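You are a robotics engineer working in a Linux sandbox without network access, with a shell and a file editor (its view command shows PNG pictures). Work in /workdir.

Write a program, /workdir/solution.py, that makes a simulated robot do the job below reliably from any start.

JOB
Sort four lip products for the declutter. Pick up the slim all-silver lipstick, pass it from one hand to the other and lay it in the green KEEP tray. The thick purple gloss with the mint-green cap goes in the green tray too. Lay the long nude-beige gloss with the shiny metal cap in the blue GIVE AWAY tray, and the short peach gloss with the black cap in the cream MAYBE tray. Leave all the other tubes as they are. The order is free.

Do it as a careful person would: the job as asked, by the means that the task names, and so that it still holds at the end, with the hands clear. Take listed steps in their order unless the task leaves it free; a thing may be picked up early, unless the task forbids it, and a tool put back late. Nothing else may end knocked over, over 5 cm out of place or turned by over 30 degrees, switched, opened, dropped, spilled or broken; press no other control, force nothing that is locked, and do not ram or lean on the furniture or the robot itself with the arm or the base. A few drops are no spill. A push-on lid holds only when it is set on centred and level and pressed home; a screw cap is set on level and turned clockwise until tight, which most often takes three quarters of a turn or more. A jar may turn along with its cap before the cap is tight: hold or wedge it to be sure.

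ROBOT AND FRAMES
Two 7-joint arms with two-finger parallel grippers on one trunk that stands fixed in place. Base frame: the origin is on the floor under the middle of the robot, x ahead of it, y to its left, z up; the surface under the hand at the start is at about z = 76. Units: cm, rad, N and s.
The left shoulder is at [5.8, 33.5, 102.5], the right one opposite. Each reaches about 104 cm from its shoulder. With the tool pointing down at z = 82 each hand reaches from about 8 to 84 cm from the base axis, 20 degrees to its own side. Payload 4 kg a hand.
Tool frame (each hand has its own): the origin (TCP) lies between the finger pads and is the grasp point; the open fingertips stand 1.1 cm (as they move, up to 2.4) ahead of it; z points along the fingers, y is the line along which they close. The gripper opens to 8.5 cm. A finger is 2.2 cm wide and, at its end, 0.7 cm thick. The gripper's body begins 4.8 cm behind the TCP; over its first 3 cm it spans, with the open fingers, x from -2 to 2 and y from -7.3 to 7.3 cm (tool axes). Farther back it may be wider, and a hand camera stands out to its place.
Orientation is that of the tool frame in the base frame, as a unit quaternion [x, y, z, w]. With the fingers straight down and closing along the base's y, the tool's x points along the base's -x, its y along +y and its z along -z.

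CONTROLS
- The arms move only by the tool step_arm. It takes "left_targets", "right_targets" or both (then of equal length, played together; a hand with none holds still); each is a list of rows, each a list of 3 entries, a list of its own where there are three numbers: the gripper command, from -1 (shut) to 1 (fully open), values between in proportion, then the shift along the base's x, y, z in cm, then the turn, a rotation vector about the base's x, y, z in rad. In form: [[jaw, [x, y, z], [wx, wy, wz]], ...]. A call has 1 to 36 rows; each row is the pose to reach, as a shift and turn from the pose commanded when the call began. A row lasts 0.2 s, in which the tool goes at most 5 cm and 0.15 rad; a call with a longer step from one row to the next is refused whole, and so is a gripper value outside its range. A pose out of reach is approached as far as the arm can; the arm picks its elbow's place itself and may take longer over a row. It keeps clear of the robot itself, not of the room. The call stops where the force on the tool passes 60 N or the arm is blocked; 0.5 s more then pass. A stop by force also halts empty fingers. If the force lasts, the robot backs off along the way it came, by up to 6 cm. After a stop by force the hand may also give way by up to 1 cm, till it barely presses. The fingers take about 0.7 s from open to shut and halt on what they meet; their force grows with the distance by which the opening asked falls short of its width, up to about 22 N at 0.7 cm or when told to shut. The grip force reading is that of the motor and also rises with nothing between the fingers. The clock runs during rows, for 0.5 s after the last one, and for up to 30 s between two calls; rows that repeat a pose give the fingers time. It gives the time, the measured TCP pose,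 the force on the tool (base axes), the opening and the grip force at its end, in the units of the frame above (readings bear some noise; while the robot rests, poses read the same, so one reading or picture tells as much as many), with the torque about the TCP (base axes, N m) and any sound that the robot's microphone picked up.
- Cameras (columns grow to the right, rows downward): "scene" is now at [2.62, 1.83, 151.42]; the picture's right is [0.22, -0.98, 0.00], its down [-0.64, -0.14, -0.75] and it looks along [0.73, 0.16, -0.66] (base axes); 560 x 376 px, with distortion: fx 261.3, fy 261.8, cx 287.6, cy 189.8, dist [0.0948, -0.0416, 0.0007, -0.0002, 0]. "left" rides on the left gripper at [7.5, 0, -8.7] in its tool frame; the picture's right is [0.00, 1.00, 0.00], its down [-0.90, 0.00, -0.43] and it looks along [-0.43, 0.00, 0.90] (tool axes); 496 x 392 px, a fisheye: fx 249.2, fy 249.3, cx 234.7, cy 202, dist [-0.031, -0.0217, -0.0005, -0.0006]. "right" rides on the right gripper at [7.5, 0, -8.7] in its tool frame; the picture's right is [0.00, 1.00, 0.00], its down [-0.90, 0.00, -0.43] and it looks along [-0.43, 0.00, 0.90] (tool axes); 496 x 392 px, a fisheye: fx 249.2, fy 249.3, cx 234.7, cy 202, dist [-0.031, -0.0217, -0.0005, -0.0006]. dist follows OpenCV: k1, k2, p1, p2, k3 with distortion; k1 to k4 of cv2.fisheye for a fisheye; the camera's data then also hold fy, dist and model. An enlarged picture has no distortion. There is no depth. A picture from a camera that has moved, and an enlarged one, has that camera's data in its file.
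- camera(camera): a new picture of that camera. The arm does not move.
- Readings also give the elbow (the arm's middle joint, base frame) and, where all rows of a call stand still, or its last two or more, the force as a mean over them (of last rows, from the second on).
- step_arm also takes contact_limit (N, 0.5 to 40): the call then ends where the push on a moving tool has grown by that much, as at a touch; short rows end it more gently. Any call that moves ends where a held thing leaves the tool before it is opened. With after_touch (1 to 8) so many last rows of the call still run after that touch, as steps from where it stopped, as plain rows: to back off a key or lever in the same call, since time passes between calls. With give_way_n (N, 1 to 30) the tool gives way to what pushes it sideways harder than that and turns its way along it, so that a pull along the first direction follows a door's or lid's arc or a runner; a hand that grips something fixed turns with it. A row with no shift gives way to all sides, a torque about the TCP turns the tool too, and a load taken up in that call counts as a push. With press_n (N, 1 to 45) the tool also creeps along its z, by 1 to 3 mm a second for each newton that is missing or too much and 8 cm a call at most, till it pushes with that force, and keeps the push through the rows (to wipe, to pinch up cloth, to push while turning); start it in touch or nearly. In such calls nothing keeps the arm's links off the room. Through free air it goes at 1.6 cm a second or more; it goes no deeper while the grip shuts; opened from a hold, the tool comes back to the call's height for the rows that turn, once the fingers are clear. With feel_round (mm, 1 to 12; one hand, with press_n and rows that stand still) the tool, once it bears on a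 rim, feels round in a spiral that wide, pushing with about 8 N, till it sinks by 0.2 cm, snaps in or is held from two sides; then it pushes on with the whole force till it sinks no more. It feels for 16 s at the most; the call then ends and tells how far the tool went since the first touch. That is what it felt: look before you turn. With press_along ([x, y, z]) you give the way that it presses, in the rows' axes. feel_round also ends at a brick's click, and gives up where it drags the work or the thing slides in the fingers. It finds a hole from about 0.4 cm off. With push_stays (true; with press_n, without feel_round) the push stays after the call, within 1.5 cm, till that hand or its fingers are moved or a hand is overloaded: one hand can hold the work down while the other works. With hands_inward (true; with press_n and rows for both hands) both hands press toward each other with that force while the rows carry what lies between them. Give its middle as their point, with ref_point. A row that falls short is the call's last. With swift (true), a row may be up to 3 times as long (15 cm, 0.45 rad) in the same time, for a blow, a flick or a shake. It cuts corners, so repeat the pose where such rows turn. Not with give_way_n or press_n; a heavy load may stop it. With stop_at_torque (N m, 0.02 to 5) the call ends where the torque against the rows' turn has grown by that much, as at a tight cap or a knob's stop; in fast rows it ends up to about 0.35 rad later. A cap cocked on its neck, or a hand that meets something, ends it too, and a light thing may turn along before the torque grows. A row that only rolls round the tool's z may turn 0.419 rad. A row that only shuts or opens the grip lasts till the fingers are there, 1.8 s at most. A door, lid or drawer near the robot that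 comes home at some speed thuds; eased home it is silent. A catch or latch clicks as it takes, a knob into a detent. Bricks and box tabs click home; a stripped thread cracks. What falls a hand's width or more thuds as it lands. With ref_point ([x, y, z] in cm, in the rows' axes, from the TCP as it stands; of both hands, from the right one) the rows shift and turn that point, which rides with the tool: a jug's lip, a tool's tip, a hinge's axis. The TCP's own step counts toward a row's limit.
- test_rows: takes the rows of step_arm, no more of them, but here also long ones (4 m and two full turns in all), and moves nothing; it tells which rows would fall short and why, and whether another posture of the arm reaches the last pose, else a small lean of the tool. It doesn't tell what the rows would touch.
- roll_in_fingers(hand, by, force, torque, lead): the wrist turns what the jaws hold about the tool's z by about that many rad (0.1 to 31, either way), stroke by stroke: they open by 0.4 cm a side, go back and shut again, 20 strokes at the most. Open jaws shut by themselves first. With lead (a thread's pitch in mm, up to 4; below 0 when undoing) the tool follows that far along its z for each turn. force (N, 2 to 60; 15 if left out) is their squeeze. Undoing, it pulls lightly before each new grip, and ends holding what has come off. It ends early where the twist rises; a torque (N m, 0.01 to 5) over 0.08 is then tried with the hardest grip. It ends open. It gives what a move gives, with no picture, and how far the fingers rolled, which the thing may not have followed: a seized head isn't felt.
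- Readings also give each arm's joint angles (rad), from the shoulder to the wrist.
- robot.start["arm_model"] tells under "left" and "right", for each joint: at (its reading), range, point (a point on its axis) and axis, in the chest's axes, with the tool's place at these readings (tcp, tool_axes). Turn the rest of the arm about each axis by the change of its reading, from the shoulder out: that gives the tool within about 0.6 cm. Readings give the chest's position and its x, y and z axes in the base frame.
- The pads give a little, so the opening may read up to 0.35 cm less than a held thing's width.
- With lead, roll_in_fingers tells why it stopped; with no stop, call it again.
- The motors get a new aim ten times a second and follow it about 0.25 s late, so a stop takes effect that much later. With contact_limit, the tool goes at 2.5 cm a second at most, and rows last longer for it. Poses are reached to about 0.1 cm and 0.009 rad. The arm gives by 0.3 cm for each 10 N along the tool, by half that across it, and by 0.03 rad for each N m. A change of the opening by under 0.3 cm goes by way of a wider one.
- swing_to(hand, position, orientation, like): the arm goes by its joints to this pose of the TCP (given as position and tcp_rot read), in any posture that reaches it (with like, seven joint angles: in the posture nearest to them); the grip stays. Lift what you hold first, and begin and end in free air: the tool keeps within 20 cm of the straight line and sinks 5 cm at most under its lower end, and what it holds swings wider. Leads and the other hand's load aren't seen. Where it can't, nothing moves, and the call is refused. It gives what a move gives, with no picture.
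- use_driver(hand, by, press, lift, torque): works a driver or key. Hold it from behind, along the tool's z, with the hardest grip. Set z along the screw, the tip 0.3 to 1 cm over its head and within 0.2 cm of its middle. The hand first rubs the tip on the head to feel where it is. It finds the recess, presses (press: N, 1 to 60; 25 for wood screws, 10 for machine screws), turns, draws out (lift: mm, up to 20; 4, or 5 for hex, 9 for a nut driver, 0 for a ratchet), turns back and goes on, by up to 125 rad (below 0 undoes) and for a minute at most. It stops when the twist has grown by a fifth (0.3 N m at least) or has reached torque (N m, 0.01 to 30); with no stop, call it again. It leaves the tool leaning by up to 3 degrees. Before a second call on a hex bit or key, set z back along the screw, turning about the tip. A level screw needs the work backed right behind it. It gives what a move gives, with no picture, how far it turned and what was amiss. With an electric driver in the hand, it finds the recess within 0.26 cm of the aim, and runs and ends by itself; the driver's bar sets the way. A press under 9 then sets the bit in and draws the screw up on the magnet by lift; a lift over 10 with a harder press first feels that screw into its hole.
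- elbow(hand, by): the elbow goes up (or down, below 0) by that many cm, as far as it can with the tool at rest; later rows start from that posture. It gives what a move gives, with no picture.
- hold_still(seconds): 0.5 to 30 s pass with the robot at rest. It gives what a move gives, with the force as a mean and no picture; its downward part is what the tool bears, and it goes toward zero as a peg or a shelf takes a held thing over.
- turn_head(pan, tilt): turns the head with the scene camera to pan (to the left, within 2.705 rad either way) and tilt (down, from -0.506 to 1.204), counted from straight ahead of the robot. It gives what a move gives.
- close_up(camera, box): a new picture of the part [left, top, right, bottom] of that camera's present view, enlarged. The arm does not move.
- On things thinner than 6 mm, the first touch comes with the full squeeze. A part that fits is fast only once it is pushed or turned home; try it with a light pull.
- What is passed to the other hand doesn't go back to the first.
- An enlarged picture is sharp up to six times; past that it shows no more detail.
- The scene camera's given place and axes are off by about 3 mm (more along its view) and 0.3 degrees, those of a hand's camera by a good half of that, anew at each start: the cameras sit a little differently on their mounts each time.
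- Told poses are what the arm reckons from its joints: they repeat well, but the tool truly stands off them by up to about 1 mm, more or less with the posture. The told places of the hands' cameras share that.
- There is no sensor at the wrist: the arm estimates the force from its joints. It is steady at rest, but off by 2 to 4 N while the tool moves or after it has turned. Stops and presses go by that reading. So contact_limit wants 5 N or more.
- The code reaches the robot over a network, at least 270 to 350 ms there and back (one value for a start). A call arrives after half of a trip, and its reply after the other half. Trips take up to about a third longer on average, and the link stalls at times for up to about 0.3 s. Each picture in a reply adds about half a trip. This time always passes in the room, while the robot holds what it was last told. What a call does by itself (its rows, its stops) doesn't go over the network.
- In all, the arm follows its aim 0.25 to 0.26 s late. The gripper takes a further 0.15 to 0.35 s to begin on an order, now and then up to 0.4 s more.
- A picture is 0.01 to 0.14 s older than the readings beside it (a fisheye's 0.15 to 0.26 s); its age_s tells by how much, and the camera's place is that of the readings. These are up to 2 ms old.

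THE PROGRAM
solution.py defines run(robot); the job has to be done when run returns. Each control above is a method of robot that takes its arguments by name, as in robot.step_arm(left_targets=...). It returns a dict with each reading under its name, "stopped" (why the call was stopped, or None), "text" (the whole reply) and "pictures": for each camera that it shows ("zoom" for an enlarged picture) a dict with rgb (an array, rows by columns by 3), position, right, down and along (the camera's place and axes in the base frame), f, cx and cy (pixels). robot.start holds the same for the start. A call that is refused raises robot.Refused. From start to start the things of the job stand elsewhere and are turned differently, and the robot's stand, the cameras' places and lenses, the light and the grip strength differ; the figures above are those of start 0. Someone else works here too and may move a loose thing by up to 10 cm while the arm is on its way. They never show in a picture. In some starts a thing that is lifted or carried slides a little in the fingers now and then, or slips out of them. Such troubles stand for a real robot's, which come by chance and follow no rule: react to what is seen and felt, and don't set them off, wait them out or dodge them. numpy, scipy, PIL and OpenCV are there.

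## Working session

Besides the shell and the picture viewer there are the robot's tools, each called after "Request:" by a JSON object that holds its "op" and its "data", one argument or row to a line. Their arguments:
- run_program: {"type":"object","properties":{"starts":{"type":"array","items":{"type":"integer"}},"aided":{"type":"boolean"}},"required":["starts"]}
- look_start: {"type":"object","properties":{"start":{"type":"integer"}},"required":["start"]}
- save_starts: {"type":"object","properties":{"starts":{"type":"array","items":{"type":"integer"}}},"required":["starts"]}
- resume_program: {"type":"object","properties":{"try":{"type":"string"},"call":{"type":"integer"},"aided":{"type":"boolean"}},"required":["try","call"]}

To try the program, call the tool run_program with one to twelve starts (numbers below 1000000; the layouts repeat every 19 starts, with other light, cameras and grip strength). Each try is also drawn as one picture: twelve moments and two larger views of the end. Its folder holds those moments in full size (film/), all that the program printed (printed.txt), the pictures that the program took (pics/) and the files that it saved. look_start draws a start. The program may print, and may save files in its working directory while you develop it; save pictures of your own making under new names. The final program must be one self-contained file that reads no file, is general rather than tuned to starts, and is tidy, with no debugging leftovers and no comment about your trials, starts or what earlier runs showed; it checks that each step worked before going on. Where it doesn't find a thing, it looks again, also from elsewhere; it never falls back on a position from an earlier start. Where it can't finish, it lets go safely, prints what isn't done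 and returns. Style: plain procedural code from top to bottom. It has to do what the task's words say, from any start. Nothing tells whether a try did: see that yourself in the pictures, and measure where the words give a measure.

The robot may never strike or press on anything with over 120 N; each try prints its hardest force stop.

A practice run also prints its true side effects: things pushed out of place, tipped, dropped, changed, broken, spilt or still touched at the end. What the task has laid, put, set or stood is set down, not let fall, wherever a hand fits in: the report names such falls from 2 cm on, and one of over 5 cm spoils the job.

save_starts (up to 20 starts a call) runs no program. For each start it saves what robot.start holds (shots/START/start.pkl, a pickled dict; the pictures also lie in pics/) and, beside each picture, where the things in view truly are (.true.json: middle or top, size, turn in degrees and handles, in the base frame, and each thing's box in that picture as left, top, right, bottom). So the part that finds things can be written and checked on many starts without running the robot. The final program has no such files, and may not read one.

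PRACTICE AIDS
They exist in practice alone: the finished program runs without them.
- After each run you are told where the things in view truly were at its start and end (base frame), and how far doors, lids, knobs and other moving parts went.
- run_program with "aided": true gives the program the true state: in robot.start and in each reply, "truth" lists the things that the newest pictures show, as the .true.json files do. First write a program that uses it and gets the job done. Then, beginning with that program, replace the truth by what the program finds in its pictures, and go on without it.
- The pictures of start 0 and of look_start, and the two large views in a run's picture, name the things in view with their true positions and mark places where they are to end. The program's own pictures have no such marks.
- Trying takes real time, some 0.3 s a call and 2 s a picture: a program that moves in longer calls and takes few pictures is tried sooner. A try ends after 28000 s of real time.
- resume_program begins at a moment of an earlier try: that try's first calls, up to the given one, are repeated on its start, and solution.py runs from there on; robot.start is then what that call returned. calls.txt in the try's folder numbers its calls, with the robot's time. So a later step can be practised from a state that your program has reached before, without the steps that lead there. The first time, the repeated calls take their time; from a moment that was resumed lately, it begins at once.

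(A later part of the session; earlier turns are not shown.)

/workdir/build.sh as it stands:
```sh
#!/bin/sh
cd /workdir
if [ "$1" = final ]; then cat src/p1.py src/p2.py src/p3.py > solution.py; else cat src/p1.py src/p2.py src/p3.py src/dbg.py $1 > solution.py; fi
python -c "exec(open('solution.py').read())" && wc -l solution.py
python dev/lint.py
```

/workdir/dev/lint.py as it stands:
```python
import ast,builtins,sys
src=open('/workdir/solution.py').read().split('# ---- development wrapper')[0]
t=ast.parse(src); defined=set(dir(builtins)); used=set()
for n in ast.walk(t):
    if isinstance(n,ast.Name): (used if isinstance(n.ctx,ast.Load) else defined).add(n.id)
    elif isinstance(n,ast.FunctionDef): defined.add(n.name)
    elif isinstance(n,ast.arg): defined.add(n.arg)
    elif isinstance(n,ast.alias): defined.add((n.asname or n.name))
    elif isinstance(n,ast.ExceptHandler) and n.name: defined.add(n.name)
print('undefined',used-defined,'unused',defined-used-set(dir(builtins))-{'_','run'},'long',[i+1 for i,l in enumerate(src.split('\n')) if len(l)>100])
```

```bash
cd /workdir && cat src/p3.py
```

```text
# ---------------------------------------------------------------- moving and looking

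def pose_of(rig, hand):
    axes = Rotation.from_quat(rig["reading"][f"{hand}_tcp_rot"]).as_matrix()
    return np.append(rig["reading"][f"{hand}_position"], tool_angles(axes))


def turn_between(begin, end):
    return Rotation.from_matrix(tool_axes(end[3:]) @ tool_axes(begin[3:]).T).as_rotvec()


def play(rig, hand, path, **options):
    """Take a hand along a list of poses, of which the first is where it stands."""
    jaw = float(np.clip(2 * rig["opening"][hand] / FULL_OPENING - 1, -1, 1))
    for first in range(0, len(path) - 1, 36):
        rows = [[jaw, (pose - path[first])[:3].tolist(), turn_between(path[first], pose).tolist()]
                for pose in path[first + 1:first + 37]]
        rig["reading"] = rig["robot"].step_arm(**{f"{hand}_targets": rows}, **options)
        if rig["reading"]["stopped"]:
            break


def set_opening(rig, hand, opening):
    rig["opening"][hand] = opening
    play(rig, hand, [pose_of(rig, hand)] * 4)


def release(rig, hand, gap=RELEASE_GAP):
    set_opening(rig, hand, rig["held"].pop(hand)["width"] + 2 * gap)


def check_holds(rig):
    """Raise if the width of a hand's fingers shows that the tube it should hold is not there."""
    for hand, grip in rig["held"].items():
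        if not -0.6 < rig["reading"][f"{hand}_grip_width"] - grip["width"] < 0.45:
            release(rig, hand, gap=1.0)
            raise RuntimeError(f"the {hand} hand has not got the {grip['name']}")


def close_on(rig, hand, grip):
    set_opening(rig, hand, grip["width"] - 1.1)
    rig["held"][hand] = grip
    check_holds(rig)


def move(rig, hand, *goals, short_by=0.5, **options):
    """Move smoothly through poses; raise if the hand ends short of the last or a tube is lost."""
    path = [pose_of(rig, hand)]
    for goal in goals:
        change = goal - path[-1]
        count = 2 + int(max(np.linalg.norm(change[:3]) / 2.6, np.abs(change[3:]).sum() / 0.085))
        eased = (1 - np.cos(np.linspace(0, np.pi, count + 1)[1:])) / 2
        path += [within_reach(hand, pose) for pose in path[-1] + np.outer(eased, change)]
    play(rig, hand, path + path[-1:], **options)
    check_holds(rig)
    reached = pose_of(rig, hand)
    if (np.linalg.norm((reached - path[-1])[:3]) > short_by
            or np.linalg.norm(turn_between(reached, path[-1])) > 0.06):
        raise RuntimeError(f"the {hand} hand stopped short")


def aloft(pose):
    """The pose, lifted above the things on the table."""
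    return raised(pose, max(TRAVEL_HEIGHT - pose[2], 0))


def park(rig, hand):
    """Bring an empty hand out to its own side, where it hides nothing."""
    goal = PARK_POSE * [1, SIDE[hand], 1, 1, 1, 1]
    pose = pose_of(rig, hand)
    if np.abs(pose - goal).max() < 0.5:
        return
    if pose[2] < TRAVEL_HEIGHT - 1:
        clear = raised(pose, 0, back=5)
        move(rig, hand, clear, aloft(clear), short_by=3)
    turn = Rotation.from_matrix(tool_axes(goal[3:])).as_quat()
    try:
        rig["reading"] = rig["robot"].swing_to(hand=hand, position=goal[:3].tolist(),
                                               orientation=turn.tolist(), like=PARK_JOINTS)
    except rig["robot"].Refused:
        move(rig, hand, goal, short_by=10)


def travel(rig, hand, goal, opening):
    """Bring an empty hand to a pose, with the other hand out of its way."""
    if OTHER[hand] not in rig["held"]:
        park(rig, OTHER[hand])
    rig["opening"][hand] = opening
    pose = pose_of(rig, hand)
    far = np.linalg.norm((goal - pose)[:2]) > 12
    overhead = [aloft(pose), aloft(goal)] if far else []
    move(rig, hand, *overhead, goal)


def hand_picture(rig, hand):
    """A picture from a hand's camera, with the grippers blanked out."""
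    picture = rig["robot"].camera(camera=hand)["pictures"][hand]
    tone = tones(picture["rgb"])
    for owner in SIDE:
        for box in hand_boxes(rig["reading"][f"{owner}_grip_width"])[:12]:
            tone[silhouette(picture, to_base(pose_of(rig, owner), box))] = np.nan
    return dict(picture, tone=tone)


def note_tray(scene, colour, tray):
    """Note where a tray stands now; the tubes that lie in it have gone with it."""
    last = scene["trays"].get(colour, tray)
    turn = wrap(2 * (tray["angle"] - last["angle"])) / 2
    for name in scene["done"]:
        if TUBES[name]["tray"] == colour:
            tube = scene["tubes"][name]
            tube["at"] = tray["at"] + Rotation.from_rotvec(turn * UP).apply(tube["at"] - last["at"])
            tube["angle"] += turn
    scene["trays"][colour] = tray


def survey(rig, scene):
    """Park both hands and take the table in: one whole picture and four enlarged parts."""
    for hand in SIDE:
        park(rig, hand)
    if scene["surveyed"] == rig["reading"]["time"]:
        return
    scene["surveyed"] = rig["reading"]["time"]
    whole = rig["robot"].camera(camera="scene")["pictures"]["scene"]
    rows, columns = whole["rgb"].shape[:2]
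    pictures = [whole]
    for quarter in itertools.product((-0.5, 0.5), repeat=2):
        middle = WORK_MIDDLE + np.append(quarter * WORK_HALF_SIZE, 0)
        column, row = project(whole, plane_grid(middle, WORK_HALF_SIZE / 2 + 1, 2.0))
        box = np.clip([column.min(), row.min(), column.max(), row.max()], 0, [columns, rows] * 2)
        reply = rig["robot"].close_up(camera="scene", box=box.astype(int).tolist())
        pictures.append(reply["pictures"]["zoom"])
    scene["pictures"] = [dict(picture, tone=tones(picture["rgb"])) for picture in pictures]
    for colour in TRAYS:
        tray = find_tray(colour, scene["pictures"], WORK_MIDDLE, WORK_HALF_SIZE)
        if tray:
            note_tray(scene, colour, tray)
    scene["clutter"] = clutter_map(scene["pictures"], scene["trays"], WORK_MIDDLE,
                                   WORK_HALF_SIZE + 12, 0.25)


def close_looks(rig, scene, spots):
    """Pictures of the spots in turn, each with its spot, from whichever hand gets there."""
    for spot in spots:
        cost, hand, pose = best_view(scene, np.append(spot[:2], TABLE))
        if cost < np.inf:
            travel(rig, hand, pose, FULL_OPENING)
            yield [hand_picture(rig, hand)], spot


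def locate_tray(rig, scene, colour):
    """Make sure that a tray's place is known, searching with the hand cameras if need be."""
    if colour in scene["trays"]:
        return
    spots = plane_grid(WORK_MIDDLE, (18, 27), 18.0).reshape(-1, 3)[::-1]
    for pictures, spot in close_looks(rig, scene, spots):
        tray = find_tray(colour, pictures, spot, (12, 12))
        if tray:
            note_tray(scene, colour, tray)
            return
    raise RuntimeError(f"the {colour} tray is not to be seen")


def refit_tray(scene, colour, pictures):
    """Measure a tray again near its last place; None if it is not seen there."""
    last = scene["trays"][colour]
    tray = fit_tray(last, pictures) or find_tray(colour, pictures, last["at"], (11, 11))
    if tray:
        note_tray(scene, colour, tray)
    return tray


def seen_in_tray(scene, name, pictures):
    """Whether the pictures show a tube with both ends inside its own tray."""
    tray = refit_tray(scene, TUBES[name]["tray"], pictures)
    tube = tray and find_tube(name, pictures, scene["trays"], tray["at"], (7, 7))
    if not tube:
        return False
    scene["tubes"][name] = tube
    ends = tube["at"] + np.outer((-0.5, 0.5), TUBES[name]["length"] * direction(tube["angle"]))
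    return outside(tray, TRAY_INNER, 1.0, ends).max() < 0.3


def is_sorted(rig, scene, name, pictures):
    """Whether a tube lies in its own tray, by these pictures or else by close looks."""
    if name == TO_PASS and not scene["passed"]:
        return False
    if seen_in_tray(scene, name, pictures):
        return True
    spots = scene["trays"][TUBES[name]["tray"]]["at"] + [[0, 0, 0], [-3, 6, 0], [-3, -6, 0]]
    return any(seen_in_tray(scene, name, close) for close, _ in close_looks(rig, scene, spots))


def locate_tube(rig, scene, name):
    """Find a tube in the survey, or else with the hand cameras, the likeliest places first."""
    tube = find_tube(name, scene["pictures"], scene["trays"], WORK_MIDDLE, WORK_HALF_SIZE)
    if tube and all(np.linalg.norm(tube["at"] - at) > 2 for at in scene["doubted"][name]):
        return tube
    last = scene["tubes"][name]["at"] if name in scene["tubes"] else WORK_MIDDLE
    spots = plane_grid(WORK_MIDDLE - [3, 0, 0], (24, 32), 16.0).reshape(-1, 3)
    spots = sorted(spots, key=lambda spot: np.linalg.norm(spot - last))
    trays = [tray["at"] for tray in scene["trays"].values()]
    for pictures, spot in close_looks(rig, scene, [last, *trays, *spots]):
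        tube = find_tube(name, pictures, scene["trays"], spot, (11, 11))
        if tube:
            return tube
    raise RuntimeError(f"the {name} is not to be seen")


# ---------------------------------------------------------------- the job

def pick_up(rig, scene, tube):
    """Pick a tube up with the hand that suits it best, and return that hand."""
    name = tube["name"]
    choices = grip_choices(scene, name)
    grip = best_grasp(scene, tube, scene["pictures"], choices)
    for _ in range(3):
        hand, pose, expected = grip["hand"], grasp_pose(grip, tube), tube["at"]
        travel(rig, hand, raised(pose, 4, back=5), max(grip["opening"], 5))
        pictures = [hand_picture(rig, hand)]
        tube = find_tube(name, pictures, scene["trays"], expected, (12, 12))
        if not tube:
            scene["doubted"][name].append(expected)
            raise RuntimeError(f"the {name} is not where it was seen")
        scene["tubes"][name] = tube
        grip = best_grasp(scene, tube, pictures, choices, at_hand=hand)
        change = np.abs(grasp_pose(grip, tube) - pose)
        if grip["hand"] == hand and change[:3].max() < 2.5 and change[3:].max() < 0.3:
            break

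    hand, expected = grip["hand"], tube["at"]
    travel(rig, hand, raised(grasp_pose(grip, tube), 3.5, back=1), grip["opening"])
    picture = without_trays(hand_picture(rig, hand), scene["trays"])
    tube = fit_tube(TUBES[name], [picture], expected, tube["angle"])
    if tube["score"] < 0.3 or np.linalg.norm(tube["at"] - expected) > 1:
        raise RuntimeError(f"the {name} has moved")
    pose = grasp_pose(grip, tube)
    move(rig, hand, raised(pose, 3))
    move(rig, hand, pose, short_by=0.3, contact_limit=10)
    close_on(rig, hand, grip)
    move(rig, hand, raised(pose, TABLE + CARRY_HEIGHT - tube["at"][2]))
    return hand


def pass_over(rig, scene, giver):
    """Pass the held tube to the other hand, low over free table, and return that hand."""
    receiver = OTHER[giver]
    for _ in range(3):
        given = rig["held"][giver]
        taken = receiving_grip(scene, given)
        giver_pose, receiver_pose = handover_poses(scene, given, taken)
        move(rig, giver, np.append(giver_pose[:2], pose_of(rig, giver)[2:]), giver_pose)
        travel(rig, receiver, raised(receiver_pose, 0, back=7), taken["width"] + 2.8)
        seen = measure_grip(given, pose_of(rig, giver), hand_picture(rig, receiver))
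        if (np.abs(seen["middle"] - given["middle"]).max() < 0.5
                and abs(seen["pitch"] - given["pitch"]) < 0.09):
            break
        rig["held"][giver] = seen
    else:
        raise RuntimeError(f"the {TO_PASS} does not sit still in the {giver} hand")
    move(rig, receiver, raised(receiver_pose, 0, back=3))
    move(rig, receiver, receiver_pose, short_by=0.5, contact_limit=10)
    close_on(rig, receiver, taken)
    release(rig, giver, gap=0.8)
    check_holds(rig)
    scene["passed"] = True
    park(rig, giver)
    return receiver


def carry_to(rig, hand, pose):
    """Level the held tube, then carry it, just clear of the trays, to above a pose."""
    middle = rig["held"][hand]["middle"]
    now = pose_of(rig, hand)
    level = np.array([*now[:4], pose[4], 0])
    level[:3] += to_base(now, middle) - to_base(level, middle)
    height = TABLE + CARRY_HEIGHT + TUBES[rig["held"][hand]["name"]]["radius"]
    move(rig, hand, *(raised(goal, height - to_base(goal, middle)[2]) for goal in (level, pose)))


def set_down(rig, hand, pose):
    """Lower the held tube to a pose, let it go and draw the hand back."""
    carry_to(rig, hand, pose)
    move(rig, hand, pose, short_by=0.8, contact_limit=8)
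    release(rig, hand)
    move(rig, hand, raised(pose, 3.5))
    travel(rig, hand, raised(pose, 4, back=7), FULL_OPENING)


def lay_on_table(rig, scene, hand):
    grip = rig["held"][hand]
    _, pose = best_place(scene, hand, grip, free_area(scene))
    if pose is None:
        raise RuntimeError(f"there is no free place for the {grip['name']}")
    set_down(rig, hand, pose)


def lay_in_tray(rig, scene, hand):
    """Lay the held tube in its tray, after a close look at the tray and what lies in it."""
    grip = rig["held"][hand]
    name, colour = grip["name"], TUBES[grip["name"]]["tray"]
    moved = np.inf
    for _ in range(4):
        tray = scene["trays"][colour]
        _, pose = best_place(scene, hand, grip, tray)
        if pose is None:
            raise RuntimeError(f"the {hand} hand finds no place in the {colour} tray")
        if moved < 2:
            break
        carry_to(rig, hand, pose)
        if not refit_tray(scene, colour, [hand_picture(rig, hand)]):
            del scene["trays"][colour]
            raise RuntimeError(f"the {colour} tray is not where it was seen")
        moved = np.linalg.norm(scene["trays"][colour]["at"] - tray["at"])
    set_down(rig, hand, pose)
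    if not is_sorted(rig, scene, name, [hand_picture(rig, hand)]):
        raise RuntimeError(f"the {name} is not seen in the {colour} tray")
    scene["done"].add(name)


def advance(rig, scene, name):
    """See whether a tube is sorted; if it is not, take it a step further."""
    colour = TUBES[name]["tray"]
    survey(rig, scene)
    locate_tray(rig, scene, colour)
    if name in scene["done"] and is_sorted(rig, scene, name, scene["pictures"]):
        return
    scene["done"].discard(name)
    tube = scene["tubes"][name] = locate_tube(rig, scene, name)
    in_tray = outside(scene["trays"][colour], TRAY_OUTER, 1.5, tube["at"]) < 0
    if in_tray and is_sorted(rig, scene, name, scene["pictures"]):
        scene["done"].add(name)
        return
    hand = pick_up(rig, scene, tube)
    if rig["held"][hand]["next"] == "hand":
        hand = pass_over(rig, scene, hand)
    if rig["held"][hand]["next"] == "tray":
        lay_in_tray(rig, scene, hand)
    else:
        lay_on_table(rig, scene, hand)


def let_go(rig, scene):
    """Lay down whatever is still held: on free table, or failing that where the hand is."""
    for hand in list(rig["held"]):
        try:
            park(rig, OTHER[hand])
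            lay_on_table(rig, scene, hand)
        except (RuntimeError, rig["robot"].Refused):
            if hand in rig["held"]:
                pose = pose_of(rig, hand)
                play(rig, hand, np.linspace(pose, raised(pose, TABLE - pose[2]), 20),
                     contact_limit=8)
                release(rig, hand)


def run(robot):
    rig = {"robot": robot, "reading": robot.turn_head(pan=0.0, tilt=0.83), "held": {},
           "opening": dict.fromkeys(SIDE, FULL_OPENING)}
    scene = {"tubes": {}, "trays": {}, "done": set(), "passed": False, "receiver": None,
             "surveyed": None, "doubted": {name: [] for name in TUBES}}
    # The second round checks that every tube still lies in its tray, and mends what does not.
    for name in [*TUBES, *TUBES]:
        for _ in range(TRIES):
            try:
                advance(rig, scene, name)
            except (RuntimeError, robot.Refused) as trouble:
                print(f"A step failed: {trouble}.")
                let_go(rig, scene)
            if name in scene["done"]:
                break
    for hand in SIDE:
        with contextlib.suppress(RuntimeError, robot.Refused):
            park(rig, hand)
    if not scene["passed"]:
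        print(f"Not done: the {TO_PASS} was not passed from one hand to the other.")
    for name in sorted(TUBES.keys() - scene["done"]):
        print(f"Not done: the {name} is not in the {TUBES[name]['tray']} tray.")
```

```bash
cd /workdir && cat src/dbg.py && cat src/inject.py && cat dev/ed.py && cat dev/sum.sh && ls dev runs
```

```text
# ---- development wrapper
import pickle as _pk, time as _tm, traceback as _tb, sys as _sys
np.set_printoptions(precision=2, suppress=True, linewidth=200)
_run = run
_NAME={'nude gloss':'nude lip gloss','purple gloss':'orchid shimmer lip gloss','silver lipstick':'slim cherry lipstick','peach gloss':'peach mini lip gloss'}
_OFF={'nude lip gloss':1.58,'orchid shimmer lip gloss':1.13,'slim cherry lipstick':2.45,'peach mini lip gloss':1.35}
_TR={'green':'keep tray','cream':'maybe tray','blue':'give away tray'}
_G={'T':{},'r':None,'n':0,'pics':[],'f':None}
def _log(*a):
    print(f"[{_G['n']} t{_G['r']['time']:.0f}]",*a,file=_G['f'],flush=True)
def _true(name,near=None):
    t=_G['T'].get(_NAME[name])
    if not t or 'yaw' not in t: return None
    k=np.radians(t.get('tilt',90)); o=[(np.array(t['centre'])+_OFF[_NAME[name]]*(direction(a)*np.sin(k)+UP*np.cos(k)),a,t.get('tilt')) for a in np.radians([t['yaw']+90,t['yaw']-90])]
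    return o[0] if near is None else min(o,key=lambda q:np.linalg.norm(q[0]-near))
class _Proxy:
    def __init__(s,r): s.r=r; s.start=r.start; s.Refused=r.Refused
    def __getattr__(s,k):
        def call(**kw):
            try: r=getattr(s.r,k)(**kw)
            except s.r.Refused as e: _G['n']+=1; _log('REFUSED',k,e); raise
            _G['n']+=1
            if 'left_position' in r: _G['r']=r
            for t in r.get('truth',[]) or []:
                if 'tray' in t['name'] and 'top' not in t: t=dict(t,top=t['centre'][:2]+[76.4]); t.pop('centre')
                key='centre' if 'centre' in t else 'top'; o=_G['T'].get(t['name'])
                if o and key in o and key in t and np.linalg.norm(np.subtract(t[key],o[key]))>.25 and not any(t['name'].startswith(v) for v in _NAME.values()) and 'wand' not in t['name']: _log('MOVED',t['name'],o[key],t[key],o.get('yaw'),t.get('yaw'))
                _G['T'][t['name']]=t
            if 'truth' in r: _G['fresh']={t['name'] for t in r['truth'] or []}
            if r.get('stopped'): _log('STOPPED',k,r['stopped'])
            for l in r['text'].split('\n'):
                if 'sound' in l or 'heard' in l: _log('SOUND',l[:200])
            for c,p in r.get('pictures',{}).items():
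                f=_sys._getframe(1); tag='<'.join(x.name for x in _tb.extract_stack()[-2:-7:-1] if x.name not in('g','hand_picture'))
                q=dict(p); q['rgb']=cv2.imencode('.png',p['rgb'])[1]
                _G['pics'].append((_G['n'],tag,c,q,dict(_G['T']),{a:b for a,b in _G['r'].items() if a not in('pictures','truth','text','arm_model')}))
            return r
        return call
def _wrap(name,after):
    f=globals()[name]
    def g(*a,**k):
        out=f(*a,**k); after(out,*a,**k); return out
    globals()[name]=g
def _tube(tag,name,out):
    t=_true(name,out and out['at'])
    if out is None: _log(tag,name,None,'true',t); return
    e='' if t is None else f"err {level_axes(t[1])@(out['at']-t[0])} {np.degrees(wrap(out['angle']-t[1])):.0f} z{t[0][2]} tilt{t[2]}"
    _log(tag,name,out['at'],f"{np.degrees(wrap(out['angle'])):.0f} s{out['score']:.2f}",e)
_wrap('find_tube',lambda out,name,pics,*a,**k:_tube('find'+str(len(pics)),name,out))
def _tray(out,c,pics,*a):
    t=_G['T'].get(_TR[c])
    if out is None: _log('tray',len(pics),c,None,t); return
    e=np.zeros(3) if t is None else np.r_[(out['at']-t['top'])[:2],np.degrees(wrap(2*(out['angle']-np.radians(t['yaw'])))/2)]
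    if len(pics)==1 or abs(e[:2]).max()>1.3 or abs(e[2])>4 or _G['n']<12: _log('tray',len(pics),c,out['at'][:2],f"{np.degrees(out['angle']):.0f}",'err',e)
_wrap('find_tray',_tray)
def _ft(out,guess,pics):
    if _sys._getframe(2).f_code.co_name!='find_tray':
        c=min(_TR,key=lambda c:np.linalg.norm(_G['T'].get(_TR[c],{'top':np.zeros(3)})['top']-guess['at'])); _tray(out,c,pics)
_wrap('fit_tray',_ft)
def _g(g): return g and f"p{np.degrees(g['pitch']):.0f} ends{int(g['by_ends'])} mid{g['middle']} ax{g['axis']} {g.get('next')}"
_wrap('best_grasp',lambda out,*a,**k:_log('grasp',out['hand'],f"c{float(out['cost']):.1f}",_g(out),round(out['opening'],1)))
_wrap('measure_grip',lambda out,g,*a:_log('MEASURE',out['middle']-g['middle'],round(np.degrees(out['pitch']-g['pitch']))))
_wrap('seen_in_tray',lambda out,scene,name,p:out or _log('NOTSEEN',name,len(p)))
_wrap('best_place',lambda out,scene,hand,grip,area,**k:k or _log('place',hand,f"c{out[0]:.1f}",None if out[1] is None else np.r_[out[1][:3],np.degrees(out[1][3:])]))
def _inhand(out,rig,hand,*a):
    for h,g in rig['held'].items():
        p=pose_of(rig,h); t=_true(g['name'],to_base(p,g['middle']))
        if t and _NAME[g['name']] in _G.get('fresh',()):
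            A=tool_axes(p[3:]); off=(t[0]-p[:3])@A-g['middle']; dt=t[2]-np.degrees(np.arccos((A@g['axis'])[2]))
            last=_G.get((h,g['name']),np.zeros(4)); now=np.r_[off,dt/10]
            if abs(now-last).max()>.4: _G[h,g['name']]=now; _log('INHAND',h,g['name'],off,f'dtilt {dt:.0f}','w',rig['reading'][h+'_grip_width'])
_wrap('hand_picture',_inhand)
_wrap('set_opening',lambda out,rig,hand,o:_log('jaw',hand,f"{o:.2f}",'w',rig['reading'][hand+'_grip_width'],'F',rig['reading'][hand+'_finger_force'],rig['reading'][hand+'_wrist_force'],pose_of(rig,hand)[:3]))
def _mv(out,rig,hand,path,**k):
    e=pose_of(rig,hand)-path[-1]; _inhand(0,rig,hand)
    if abs(e[:3]).max()>.15 or abs(e[3:]).max()>.02: _log('move off',hand,e,'goal',path[-1],rig['reading'][hand+'_joint angles'])
_wrap('play',_mv)
def run(robot):
    global print
    _G.update(f=open('log.txt','w'),r=robot.start,T={},n=0,pics=[]); t0=_tm.time(); c0=_tm.process_time()
    import builtins
    def print(*a,**k):
        if 'file' in k: builtins.print(*a,**k)
        else: _log('PRINT',*a)
    try: _run(_Proxy(robot))
    except Exception: _log(_tb.format_exc()); raise
    finally:
        _log('END real',round(_tm.time()-t0),'cpu',round(_tm.process_time()-c0)); _pk.dump(_G['pics'],open('data.pkl','wb'))

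_I={'rng':None,'drops':0,'trays':0}
def _rng():
    if _I['rng'] is None: _I['rng']=np.random.default_rng(int(_tm.time()*1000)%100000)
    return _I['rng']
_play=play
def play(rig,hand,path,**k):
    far=np.linalg.norm((path[-1]-path[0])[:2])
    if hand in rig['held'] and far>8 and _I['drops']<4 and _rng().random()<0.5:
        _I['drops']+=1
        d=np.linalg.norm((np.array(path)-path[0])[:,:2],axis=1); i=int(np.clip(np.searchsorted(np.maximum.accumulate(d),_rng().uniform(.1,1)*far),2,len(path)-2))
        _play(rig,hand,path[:i],**k); o=rig['opening'][hand]; _log('INJECT drop',rig['held'][hand]['name'],path[i][:3])
        rig['opening'][hand]=min(o+3,8.5); _play(rig,hand,[path[i-1]]*3+[path[i]]*2)
        up=[raised(p,2) for p in path[i:]]
        _play(rig,hand,[path[i]]+up); rig['opening'][hand]=o
        return _play(rig,hand,[up[-1]]*3+[path[-1]]*2)
    return _play(rig,hand,path,**k)
_lt=locate_tube
def locate_tube(rig,scene,name):
    t=_lt(rig,scene,name)
    if _rng().random()<0.25 and not _I.get(name):
        _I[name]=1; s=_rng().uniform(4,10)*direction(_rng().uniform(0,7)); t=dict(t,at=t['at']+s,angle=t['angle']+_rng().uniform(-.6,.6)); _log('INJECT shift',name,s)
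    return t
_li=lay_in_tray
def lay_in_tray(rig,scene,hand):
    if _rng().random()<0.3 and _I['trays']<2:
        _I['trays']+=1; c=TUBES[rig['held'][hand]['name']]['tray']; t=scene['trays'][c]; s=_rng().uniform(4,10)*direction(_rng().uniform(1.5,4.8))
        note_tray(scene,c,dict(at=t['at']+s,angle=t['angle']+_rng().uniform(-.4,.4))); _log('INJECT tray',c,s)
    return _li(rig,scene,hand)
import re
def sub(path,old,new):
    s=open(path).read(); assert s.count(old)==1,(path,old[:60],s.count(old)); open(path,'w').write(s.replace(old,new))
def fn(path,name,new):
    s=open(path).read(); m=re.search(r'^def '+name+r'\(.*?(?=^def |^# ---|\Z)',s,re.S|re.M); tail=re.search(r'\n*\Z',m.group(0)).group(0)
    open(path,'w').write(s[:m.start()]+(new.strip('\n')+tail if new else '')+s[m.end():])
P1,P2,P3,DBG=['/workdir/src/'+n+'.py' for n in('p1','p2','p3','dbg')]
#!/bin/sh
for d in /workdir/runs/$1_*; do echo "== $(basename $d)"; grep -E "PRINT|STOP|MOVED|None|SOUND|move off|INHAND|INJECT|MEASURE|NOTSEEN|END|REFUS|Error" $d/log.txt | grep -vE "${2:-xxxx}" | cut -c1-150; done
dev:
cands.pkl
ds.py
ed.py
geo.py
grip.py
lint.py
pk.py
plan1.py
plan2.py
rl.py
sum.sh
t1.py
t10.py
t11.py
t12.py
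t13.py
t14.py
t15.py
t16.py
t17.py
t18.py
t19.py
t2.py
t3.py
t4.py
t5.py
t6.py
t7.py
t8.py
t9.py
v1.py
v2.py
v3.py
v4.py
why.py

runs:
002_start0
003_start0
004_start0
004_start1
004_start10
004_start11
004_start13
004_start14
004_start17
004_start21
004_start22
004_start24
004_start25
004_start4
006_start0
007_start0
008_start0
009_start0
009_start11
009_start13
009_start21
010_start1
010_start10
010_start11
010_start12
010_start13
010_start3
010_start5
010_start7
011_start1
011_start12
011_start2
011_start4
011_start6
011_start8
012_start1909
012_start1914
012_start1915
012_start1916
012_start1917
012_start1918
012_start3800
012_start3803
013_start3801
013_start3802
013_start3805
013_start3808
013_start3810
013_start3813
```

```bash
cd /workdir && cp -r src src_013 && ./build.sh final && ls start0/pics
```

```text
1055 solution.py
undefined set() unused set() long []
000_left.json
000_left.png
000_right.json
000_right.png
000_scene.json
000_scene.png
```

View /workdir/start0/pics/000_scene.png

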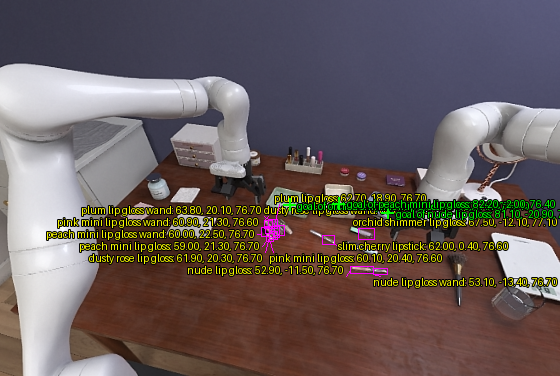

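Request:
{"op": "run_program", "data": {
  "starts": [120001,120002,120003,120004,120005,120006]
}}

```text
start 120001: the program ran to its end; ended at 267 s after 114 calls; force stops 0; side effects: none; picture: runs/014_start120001/film.png
truly, at the start (base frame, cm): slim cherry lipstick middle [62.0, -4.6, 76.6], turned -22.0 degrees; keep tray top [78.7, 26.4, 76.4], turned -13.0 degrees; orchid shimmer lip gloss middle [67.5, -17.1, 77.1], turned -14.0 degrees; nude lip gloss middle [52.9, -16.5, 76.7], turned -174.0 degrees; give away tray top [81.8, -23.3, 76.4], turned -147.0 degrees; peach mini lip gloss middle [59.0, 16.3, 76.7], turned -39.0 degrees; maybe tray top [79.2, -0.2, 76.4], turned -16.0 degrees; peach mini lip gloss wand middle [60.0, 17.5, 76.7], turned -39.0 degrees; pink mini lip gloss middle [60.1, 15.3, 76.6], turned -39.0 degrees; pink mini lip gloss wand middle [60.9, 16.3, 76.6], turned -39.0 degrees; dusty rose lip gloss middle [61.9, 15.3, 76.7], turned -40.0 degrees; plum lip gloss middle [62.7, 13.9, 76.7], turned -40.0 degrees; dusty rose lip gloss wand middle [63.0, 16.6, 76.7], turned -40.0 degrees; plum lip gloss wand middle [63.8, 15.1, 76.7], turned -40.0 degrees; nude lip gloss wand middle [53.1, -18.4, 76.7], turned -174.0 degrees; slim lilac lip gloss middle [64.1, 13.6, 76.5], turned -41.0 degrees
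truly, at the end (base frame, cm): slim cherry lipstick middle [79.5, 24.6, 77.0], turned 125.0 degrees; keep tray top [78.7, 26.4, 76.4], turned -13.0 degrees; orchid shimmer lip gloss middle [75.0, 26.3, 77.5], turned -48.0 degrees; nude lip gloss middle [83.4, -22.7, 77.1], turned 114.0 degrees; give away tray top [81.8, -23.3, 76.4], turned -147.0 degrees; peach mini lip gloss middle [75.6, -0.8, 77.1], turned -54.0 degrees; maybe tray top [79.2, -0.2, 76.4], turned -16.0 degrees; glass of water middle [50.0, -55.0, 80.6], turned -90.0 degrees; makeup brush middle [56.0, -44.0, 77.6], turned -10.0 degrees; swatch tile middle [58.0, 45.5, 76.3], turned -87.0 degrees; clear lip gloss wand middle [60.3, -17.1, 76.7], turned 176.0 degrees; coral lip gloss middle [61.7, -18.2, 76.7], turned -4.0 degrees; pink mini lip gloss wand middle [60.9, 16.3, 76.6], turned -39.0 degrees; digital scale tare button middle [57.0, -71.4, 77.9], slid to -0.0 (shut 0.0, open 0.2); pink mini lip gloss middle [60.1, 15.3, 76.6], turned -39.0 degrees; cotton pad middle [60.3, 68.6, 76.3], its own corners [[57.1, 74.0, 76.3], [55.4, 65.8, 76.3], [63.5, 63.2, 76.3], [65.2, 71.6, 76.3]], 100% lying open
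truly, parts that move: spray button slides from 0 (shut) to 6 (open) mm: -0 at the start, -0 to -0 on the way, -0 at the end; pocket mirror lid turns from 0 (shut) to 125 (open) degrees: -0 at the start, -0 to -0 on the way, -0 at the end; lip palette lid turns from 0 (shut) to 125 (open) degrees: -0 at the start, -0 to -0 on the way, -0 at the end; digital scale tare button slides from 0 (shut) to 2 (open) mm: -0 at the start, -0 to -0 on the way, -0 at the end

start 120002: the program ran to its end; ended at 331 s after 146 calls; force stops 0; side effects: none; picture: runs/014_start120002/film.png
truly, at the start (base frame, cm): slim cherry lipstick middle [62.0, -4.6, 76.6], turned -22.0 degrees; keep tray top [84.7, 26.3, 76.4], turned -174.0 degrees; orchid shimmer lip gloss middle [67.5, -17.1, 77.1], turned -14.0 degrees; nude lip gloss middle [52.9, -16.5, 76.7], turned -174.0 degrees; give away tray top [84.5, -25.9, 76.4], turned 77.0 degrees; peach mini lip gloss middle [59.0, 16.3, 76.7], turned -39.0 degrees; maybe tray top [84.9, -4.8, 76.4], turned 168.0 degrees; nude lip gloss wand middle [53.1, -18.4, 76.7], turned -174.0 degrees; pink mini lip gloss middle [60.1, 15.3, 76.6], turned -39.0 degrees; peach mini lip gloss wand middle [60.0, 17.5, 76.7], turned -39.0 degrees; pink mini lip gloss wand middle [60.9, 16.3, 76.6], turned -39.0 degrees; dusty rose lip gloss middle [61.9, 15.3, 76.7], turned -40.0 degrees; plum lip gloss middle [62.7, 13.9, 76.7], turned -40.0 degrees; clear lip gloss wand middle [60.3, -17.1, 76.7], turned 176.0 degrees; dusty rose lip gloss wand middle [63.0, 16.6, 76.7], turned -40.0 degrees; pearl lip oil middle [63.6, 10.8, 76.9], turned -40.0 degrees
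truly, at the end (base frame, cm): slim cherry lipstick middle [86.5, 28.0, 77.0], turned 48.0 degrees; keep tray top [84.7, 26.3, 76.4], turned -174.0 degrees; orchid shimmer lip gloss middle [82.9, 25.2, 77.5], turned 48.0 degrees; nude lip gloss middle [85.4, -25.5, 77.1], turned 138.0 degrees; give away tray top [84.5, -25.9, 76.4], turned 77.0 degrees; peach mini lip gloss middle [81.9, -6.0, 77.1], turned -53.0 degrees; maybe tray top [84.9, -4.8, 76.4], turned 168.0 degrees; glass of water middle [50.0, -55.0, 80.6], turned -90.0 degrees; makeup brush middle [56.0, -44.0, 77.6], turned -10.0 degrees; swatch tile middle [58.0, 45.5, 76.3], turned -87.0 degrees; clear lip gloss wand middle [60.3, -17.1, 76.7], turned 176.0 degrees; coral lip gloss middle [61.7, -18.2, 76.7], turned -4.0 degrees; pink mini lip gloss wand middle [60.9, 16.3, 76.6], turned -39.0 degrees; digital scale tare button middle [57.0, -71.4, 77.9], slid to -0.0 (shut 0.0, open 0.2); pink mini lip gloss middle [60.1, 15.3, 76.6], turned -39.0 degrees; cotton pad middle [60.3, 68.6, 76.3], its own corners [[57.1, 74.0, 76.3], [55.4, 65.8, 76.3], [63.5, 63.2, 76.3], [65.2, 71.6, 76.3]], 100% lying open
truly, parts that move: spray button slides from 0 (shut) to 6 (open) mm: -0 at the start, -0 to -0 on the way, -0 at the end; pocket mirror lid turns from 0 (shut) to 125 (open) degrees: -0 at the start, -0 to -0 on the way, -0 at the end; digital scale tare button slides from 0 (shut) to 2 (open) mm: -0 at the start, -0 to -0 on the way, -0 at the end; lip palette lid turns from 0 (shut) to 125 (open) degrees: -0 at the start, -0 to -0 on the way, -0 at the end

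start 120003: the program ran to its end; ended at 336 s after 137 calls; force stops 0; side effects: none; picture: runs/014_start120003/film.png
truly, at the start (base frame, cm): slim cherry lipstick middle [62.0, -9.6, 76.6], turned -22.0 degrees; keep tray top [81.6, 20.7, 76.4], turned -129.0 degrees; orchid shimmer lip gloss middle [67.5, -22.1, 77.1], turned -14.0 degrees; nude lip gloss middle [52.9, -21.5, 76.7], turned -174.0 degrees; give away tray top [84.3, -28.8, 76.4], turned 60.0 degrees; peach mini lip gloss middle [59.0, 11.3, 76.7], turned -39.0 degrees; maybe tray top [78.0, -5.9, 76.4], turned -173.0 degrees; peach mini lip gloss wand middle [60.0, 12.5, 76.7], turned -39.0 degrees; nude lip gloss wand middle [53.1, -23.4, 76.7], turned -174.0 degrees; pink mini lip gloss middle [60.1, 10.3, 76.6], turned -39.0 degrees; pink mini lip gloss wand middle [60.9, 11.3, 76.6], turned -39.0 degrees; dusty rose lip gloss middle [61.9, 10.3, 76.7], turned -40.0 degrees; dusty rose lip gloss wand middle [63.0, 11.6, 76.7], turned -40.0 degrees; plum lip gloss middle [62.7, 8.9, 76.7], turned -40.0 degrees; plum lip gloss wand middle [63.8, 10.1, 76.7], turned -40.0 degrees; slim lilac lip gloss middle [64.1, 8.6, 76.5], turned -41.0 degrees
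truly, at the end (base frame, cm): slim cherry lipstick middle [81.4, 22.9, 77.0], turned 90.0 degrees; keep tray top [81.6, 20.7, 76.4], turned -129.0 degrees; orchid shimmer lip gloss middle [79.8, 17.5, 77.5], turned -66.0 degrees; nude lip gloss middle [85.1, -28.7, 77.1], turned 126.0 degrees; give away tray top [84.3, -28.8, 76.4], turned 60.0 degrees; peach mini lip gloss middle [74.8, -8.1, 77.1], turned -36.0 degrees; maybe tray top [78.0, -5.9, 76.4], turned -173.0 degrees; swatch tile middle [58.0, 40.5, 76.3], turned -87.0 degrees; glass of water middle [50.0, -60.0, 80.6], turned -90.0 degrees; makeup brush middle [56.0, -49.0, 77.6], turned -10.0 degrees; clear lip gloss wand middle [60.4, -22.1, 76.7], turned 176.0 degrees; coral lip gloss middle [61.7, -23.2, 76.7], turned -4.0 degrees; cotton pad middle [60.3, 63.6, 76.3], its own corners [[57.1, 69.0, 76.3], [55.4, 60.8, 76.3], [63.5, 58.2, 76.3], [65.2, 66.6, 76.3]], 100% lying open; clear lip gloss middle [60.5, -20.2, 76.7], turned 176.0 degrees; dispenser dish middle [71.5, 61.5, 85.1], slid to -0.0 (shut 0.0, open 0.8); coral lip gloss wand middle [61.9, -21.4, 76.7], turned -4.0 degrees
truly, parts that move: dispenser dish slides from 0 (shut) to 8 (open) mm: -0 at the start, -0 to -0 on the way, -0 at the end; spray button slides from 0 (shut) to 6 (open) mm: -0 at the start, -0 to -0 on the way, -0 at the end; pocket mirror lid turns from 0 (shut) to 125 (open) degrees: -0 at the start, -0 to -0 on the way, -0 at the end; lip palette lid turns from 0 (shut) to 125 (open) degrees: -0 at the start, -0 to -0 on the way, -0 at the end
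A step failed: the right hand has not got the nude gloss.

start 120004: the program ran to its end; ended at 270 s after 115 calls; force stops 0; side effects: none; picture: runs/014_start120004/film.png
truly, at the start (base frame, cm): slim cherry lipstick middle [62.0, 0.4, 76.6], turned -22.0 degrees; keep tray top [77.0, 17.4, 76.4], turned 83.0 degrees; orchid shimmer lip gloss middle [67.5, -12.1, 77.1], turned -14.0 degrees; nude lip gloss middle [52.9, -11.5, 76.7], turned -174.0 degrees; give away tray top [81.1, -20.9, 76.4], turned -115.0 degrees; peach mini lip gloss middle [59.0, 21.3, 76.7], turned -39.0 degrees; maybe tray top [82.2, -2.0, 76.4], turned 7.0 degrees; nude lip gloss wand middle [53.1, -13.4, 76.7], turned -174.0 degrees; clear lip gloss wand middle [60.3, -12.1, 76.7], turned 176.0 degrees; coral lip gloss middle [61.7, -13.2, 76.7], turned -4.0 degrees; clear lip gloss middle [60.4, -10.2, 76.7], turned 176.0 degrees; pink mini lip gloss middle [60.1, 20.3, 76.6], turned -39.0 degrees; pearl lip oil middle [63.6, 15.8, 76.9], turned -40.0 degrees; dusty rose lip gloss middle [61.9, 20.3, 76.7], turned -40.0 degrees; plum lip gloss middle [62.7, 18.9, 76.7], turned -40.0 degrees; peach mini lip gloss wand middle [60.0, 22.5, 76.7], turned -39.0 degrees
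truly, at the end (base frame, cm): slim cherry lipstick middle [75.7, 19.6, 77.0], turned -60.0 degrees; keep tray top [77.0, 17.4, 76.4], turned 83.0 degrees; orchid shimmer lip gloss middle [75.6, 14.4, 77.5], turned -78.0 degrees; nude lip gloss middle [82.2, -20.3, 77.1], turned 132.0 degrees; give away tray top [81.1, -20.9, 76.4], turned -115.0 degrees; peach mini lip gloss middle [79.6, -4.3, 77.1], turned -36.0 degrees; maybe tray top [82.2, -2.0, 76.4], turned 7.0 degrees; glass of water middle [50.0, -50.0, 80.6], turned -90.0 degrees; makeup brush middle [56.0, -39.0, 77.6], turned -10.0 degrees; swatch tile middle [58.0, 50.5, 76.3], turned -87.0 degrees; digital scale tare button middle [57.0, -66.4, 77.9], slid to -0.0 (shut 0.0, open 0.2); pink mini lip gloss wand middle [60.9, 21.3, 76.6], turned -39.0 degrees; pink mini lip gloss middle [60.1, 20.3, 76.6], turned -39.0 degrees; dusty rose lip gloss wand middle [63.0, 21.6, 76.7], turned -40.0 degrees; dusty rose lip gloss middle [61.9, 20.3, 76.7], turned -40.0 degrees; digital scale middle [66.0, -61.5, 76.9], turned -94.0 degrees
truly, parts that move: digital scale tare button slides from 0 (shut) to 2 (open) mm: -0 at the start, -0 to -0 on the way, -0 at the end; spray button slides from 0 (shut) to 6 (open) mm: -0 at the start, -0 to -0 on the way, -0 at the end; pocket mirror lid turns from 0 (shut) to 125 (open) degrees: -0 at the start, -0 to -0 on the way, -0 at the end

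start 120005: the program ran to its end; ended at 273 s after 115 calls; force stops 0; side effects: none; picture: runs/014_start120005/film.png
truly, at the start (base frame, cm): slim cherry lipstick middle [62.0, 0.4, 76.6], turned -22.0 degrees; keep tray top [84.7, 28.7, 76.4], turned 19.0 degrees; orchid shimmer lip gloss middle [67.5, -12.1, 77.1], turned -14.0 degrees; nude lip gloss middle [52.9, -11.5, 76.7], turned -174.0 degrees; give away tray top [83.9, -18.3, 76.4], turned 8.0 degrees; peach mini lip gloss middle [59.0, 21.3, 76.7], turned -39.0 degrees; maybe tray top [83.5, 7.9, 76.4], turned -16.0 degrees; nude lip gloss wand middle [53.1, -13.4, 76.7], turned -174.0 degrees; peach mini lip gloss wand middle [60.0, 22.5, 76.7], turned -39.0 degrees; pink mini lip gloss middle [60.1, 20.3, 76.6], turned -39.0 degrees; pink mini lip gloss wand middle [60.9, 21.3, 76.6], turned -39.0 degrees; clear lip gloss wand middle [60.3, -12.1, 76.7], turned 176.0 degrees; dusty rose lip gloss middle [61.9, 20.3, 76.7], turned -40.0 degrees; coral lip gloss middle [61.7, -13.2, 76.7], turned -4.0 degrees; plum lip gloss middle [62.7, 18.9, 76.7], turned -40.0 degrees; dusty rose lip gloss wand middle [63.0, 21.6, 76.7], turned -40.0 degrees
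truly, at the end (base frame, cm): slim cherry lipstick middle [80.7, 28.3, 77.0], turned -108.0 degrees; keep tray top [84.7, 28.7, 76.4], turned 19.0 degrees; orchid shimmer lip gloss middle [88.6, 28.8, 77.5], turned 60.0 degrees; nude lip gloss middle [85.6, -18.3, 77.1], turned 96.0 degrees; give away tray top [83.9, -18.3, 76.4], turned 8.0 degrees; peach mini lip gloss middle [80.2, 7.1, 77.1], turned -53.0 degrees; maybe tray top [83.5, 7.9, 76.4], turned -16.0 degrees; glass of water middle [50.0, -50.0, 80.6], turned -90.0 degrees; makeup brush middle [56.0, -39.0, 77.6], turned -10.0 degrees; swatch tile middle [58.0, 50.5, 76.3], turned -87.0 degrees; digital scale tare button middle [57.0, -66.4, 77.9], slid to -0.0 (shut 0.0, open 0.2); pink mini lip gloss wand middle [60.9, 21.3, 76.6], turned -39.0 degrees; pink mini lip gloss middle [60.1, 20.3, 76.6], turned -39.0 degrees; dusty rose lip gloss wand middle [63.0, 21.6, 76.7], turned -40.0 degrees; dusty rose lip gloss middle [61.9, 20.3, 76.7], turned -40.0 degrees; digital scale middle [66.0, -61.5, 76.9], turned -94.0 degrees
truly, parts that move: digital scale tare button slides from 0 (shut) to 2 (open) mm: -0 at the start, -0 to -0 on the way, -0 at the end; pocket mirror lid turns from 0 (shut) to 125 (open) degrees: -0 at the start, -0 to -0 on the way, -0 at the end; spray button slides from 0 (shut) to 6 (open) mm: -0 at the start, -0 to -0 on the way, -0 at the end; lip palette lid turns from 0 (shut) to 125 (open) degrees: -0 at the start, -0 to -0 on the way, -0 at the end

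start 120006: the program ran to its end; ended at 290 s after 123 calls; force stops 0; side effects: none; picture: runs/014_start120006/film.png
truly, at the start (base frame, cm): slim cherry lipstick middle [62.0, -9.6, 76.6], turned -22.0 degrees; keep tray top [76.9, 22.4, 76.4], turned 176.0 degrees; orchid shimmer lip gloss middle [67.5, -22.1, 77.1], turned -14.0 degrees; nude lip gloss middle [52.9, -21.5, 76.7], turned -174.0 degrees; give away tray top [84.0, -31.0, 76.4], turned 20.0 degrees; peach mini lip gloss middle [59.0, 11.3, 76.7], turned -39.0 degrees; maybe tray top [77.0, -4.8, 76.4], turned 83.0 degrees; peach mini lip gloss wand middle [60.0, 12.5, 76.7], turned -39.0 degrees; pink mini lip gloss middle [60.1, 10.3, 76.6], turned -39.0 degrees; nude lip gloss wand middle [53.1, -23.4, 76.7], turned -174.0 degrees; pink mini lip gloss wand middle [60.9, 11.3, 76.6], turned -39.0 degrees; dusty rose lip gloss middle [61.9, 10.3, 76.7], turned -40.0 degrees; dusty rose lip gloss wand middle [63.0, 11.6, 76.7], turned -40.0 degrees; plum lip gloss middle [62.7, 8.9, 76.7], turned -40.0 degrees; plum lip gloss wand middle [63.8, 10.1, 76.7], turned -40.0 degrees; slim lilac lip gloss middle [64.1, 8.6, 76.5], turned -41.0 degrees
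truly, at the end (base frame, cm): slim cherry lipstick middle [78.0, 20.7, 77.0], turned 131.0 degrees; keep tray top [76.9, 22.4, 76.4], turned 176.0 degrees; orchid shimmer lip gloss middle [73.6, 21.7, 77.5], turned -36.0 degrees; nude lip gloss middle [85.5, -30.9, 77.1], turned 96.0 degrees; give away tray top [84.0, -31.0, 76.4], turned 20.0 degrees; peach mini lip gloss middle [76.8, -4.9, 77.1], turned -18.0 degrees; maybe tray top [77.0, -4.8, 76.4], turned 83.0 degrees; swatch tile middle [58.0, 40.5, 76.3], turned -87.0 degrees; glass of water middle [50.0, -60.0, 80.6], turned -90.0 degrees; makeup brush middle [56.0, -49.0, 77.6], turned -10.0 degrees; clear lip gloss wand middle [60.3, -22.1, 76.7], turned 176.0 degrees; coral lip gloss middle [61.7, -23.2, 76.7], turned -4.0 degrees; cotton pad middle [60.3, 63.6, 76.3], its own corners [[57.1, 69.0, 76.3], [55.4, 60.8, 76.3], [63.5, 58.2, 76.3], [65.2, 66.6, 76.3]], 100% lying open; clear lip gloss middle [60.4, -20.2, 76.7], turned 176.0 degrees; dispenser dish middle [71.5, 61.5, 85.1], slid to -0.0 (shut 0.0, open 0.8); coral lip gloss wand middle [61.9, -21.4, 76.7], turned -4.0 degrees
truly, parts that move: dispenser dish slides from 0 (shut) to 8 (open) mm: -0 at the start, -0 to -0 on the way, -0 at the end; pocket mirror lid turns from 0 (shut) to 125 (open) degrees: -0 at the start, -0 to -0 on the way, -0 at the end; spray button slides from 0 (shut) to 6 (open) mm: -0 at the start, -0 to -0 on the way, -0 at the end; lip palette lid turns from 0 (shut) to 125 (open) degrees: -0 at the start, -0 to -0 on the way, -0 at the end
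```

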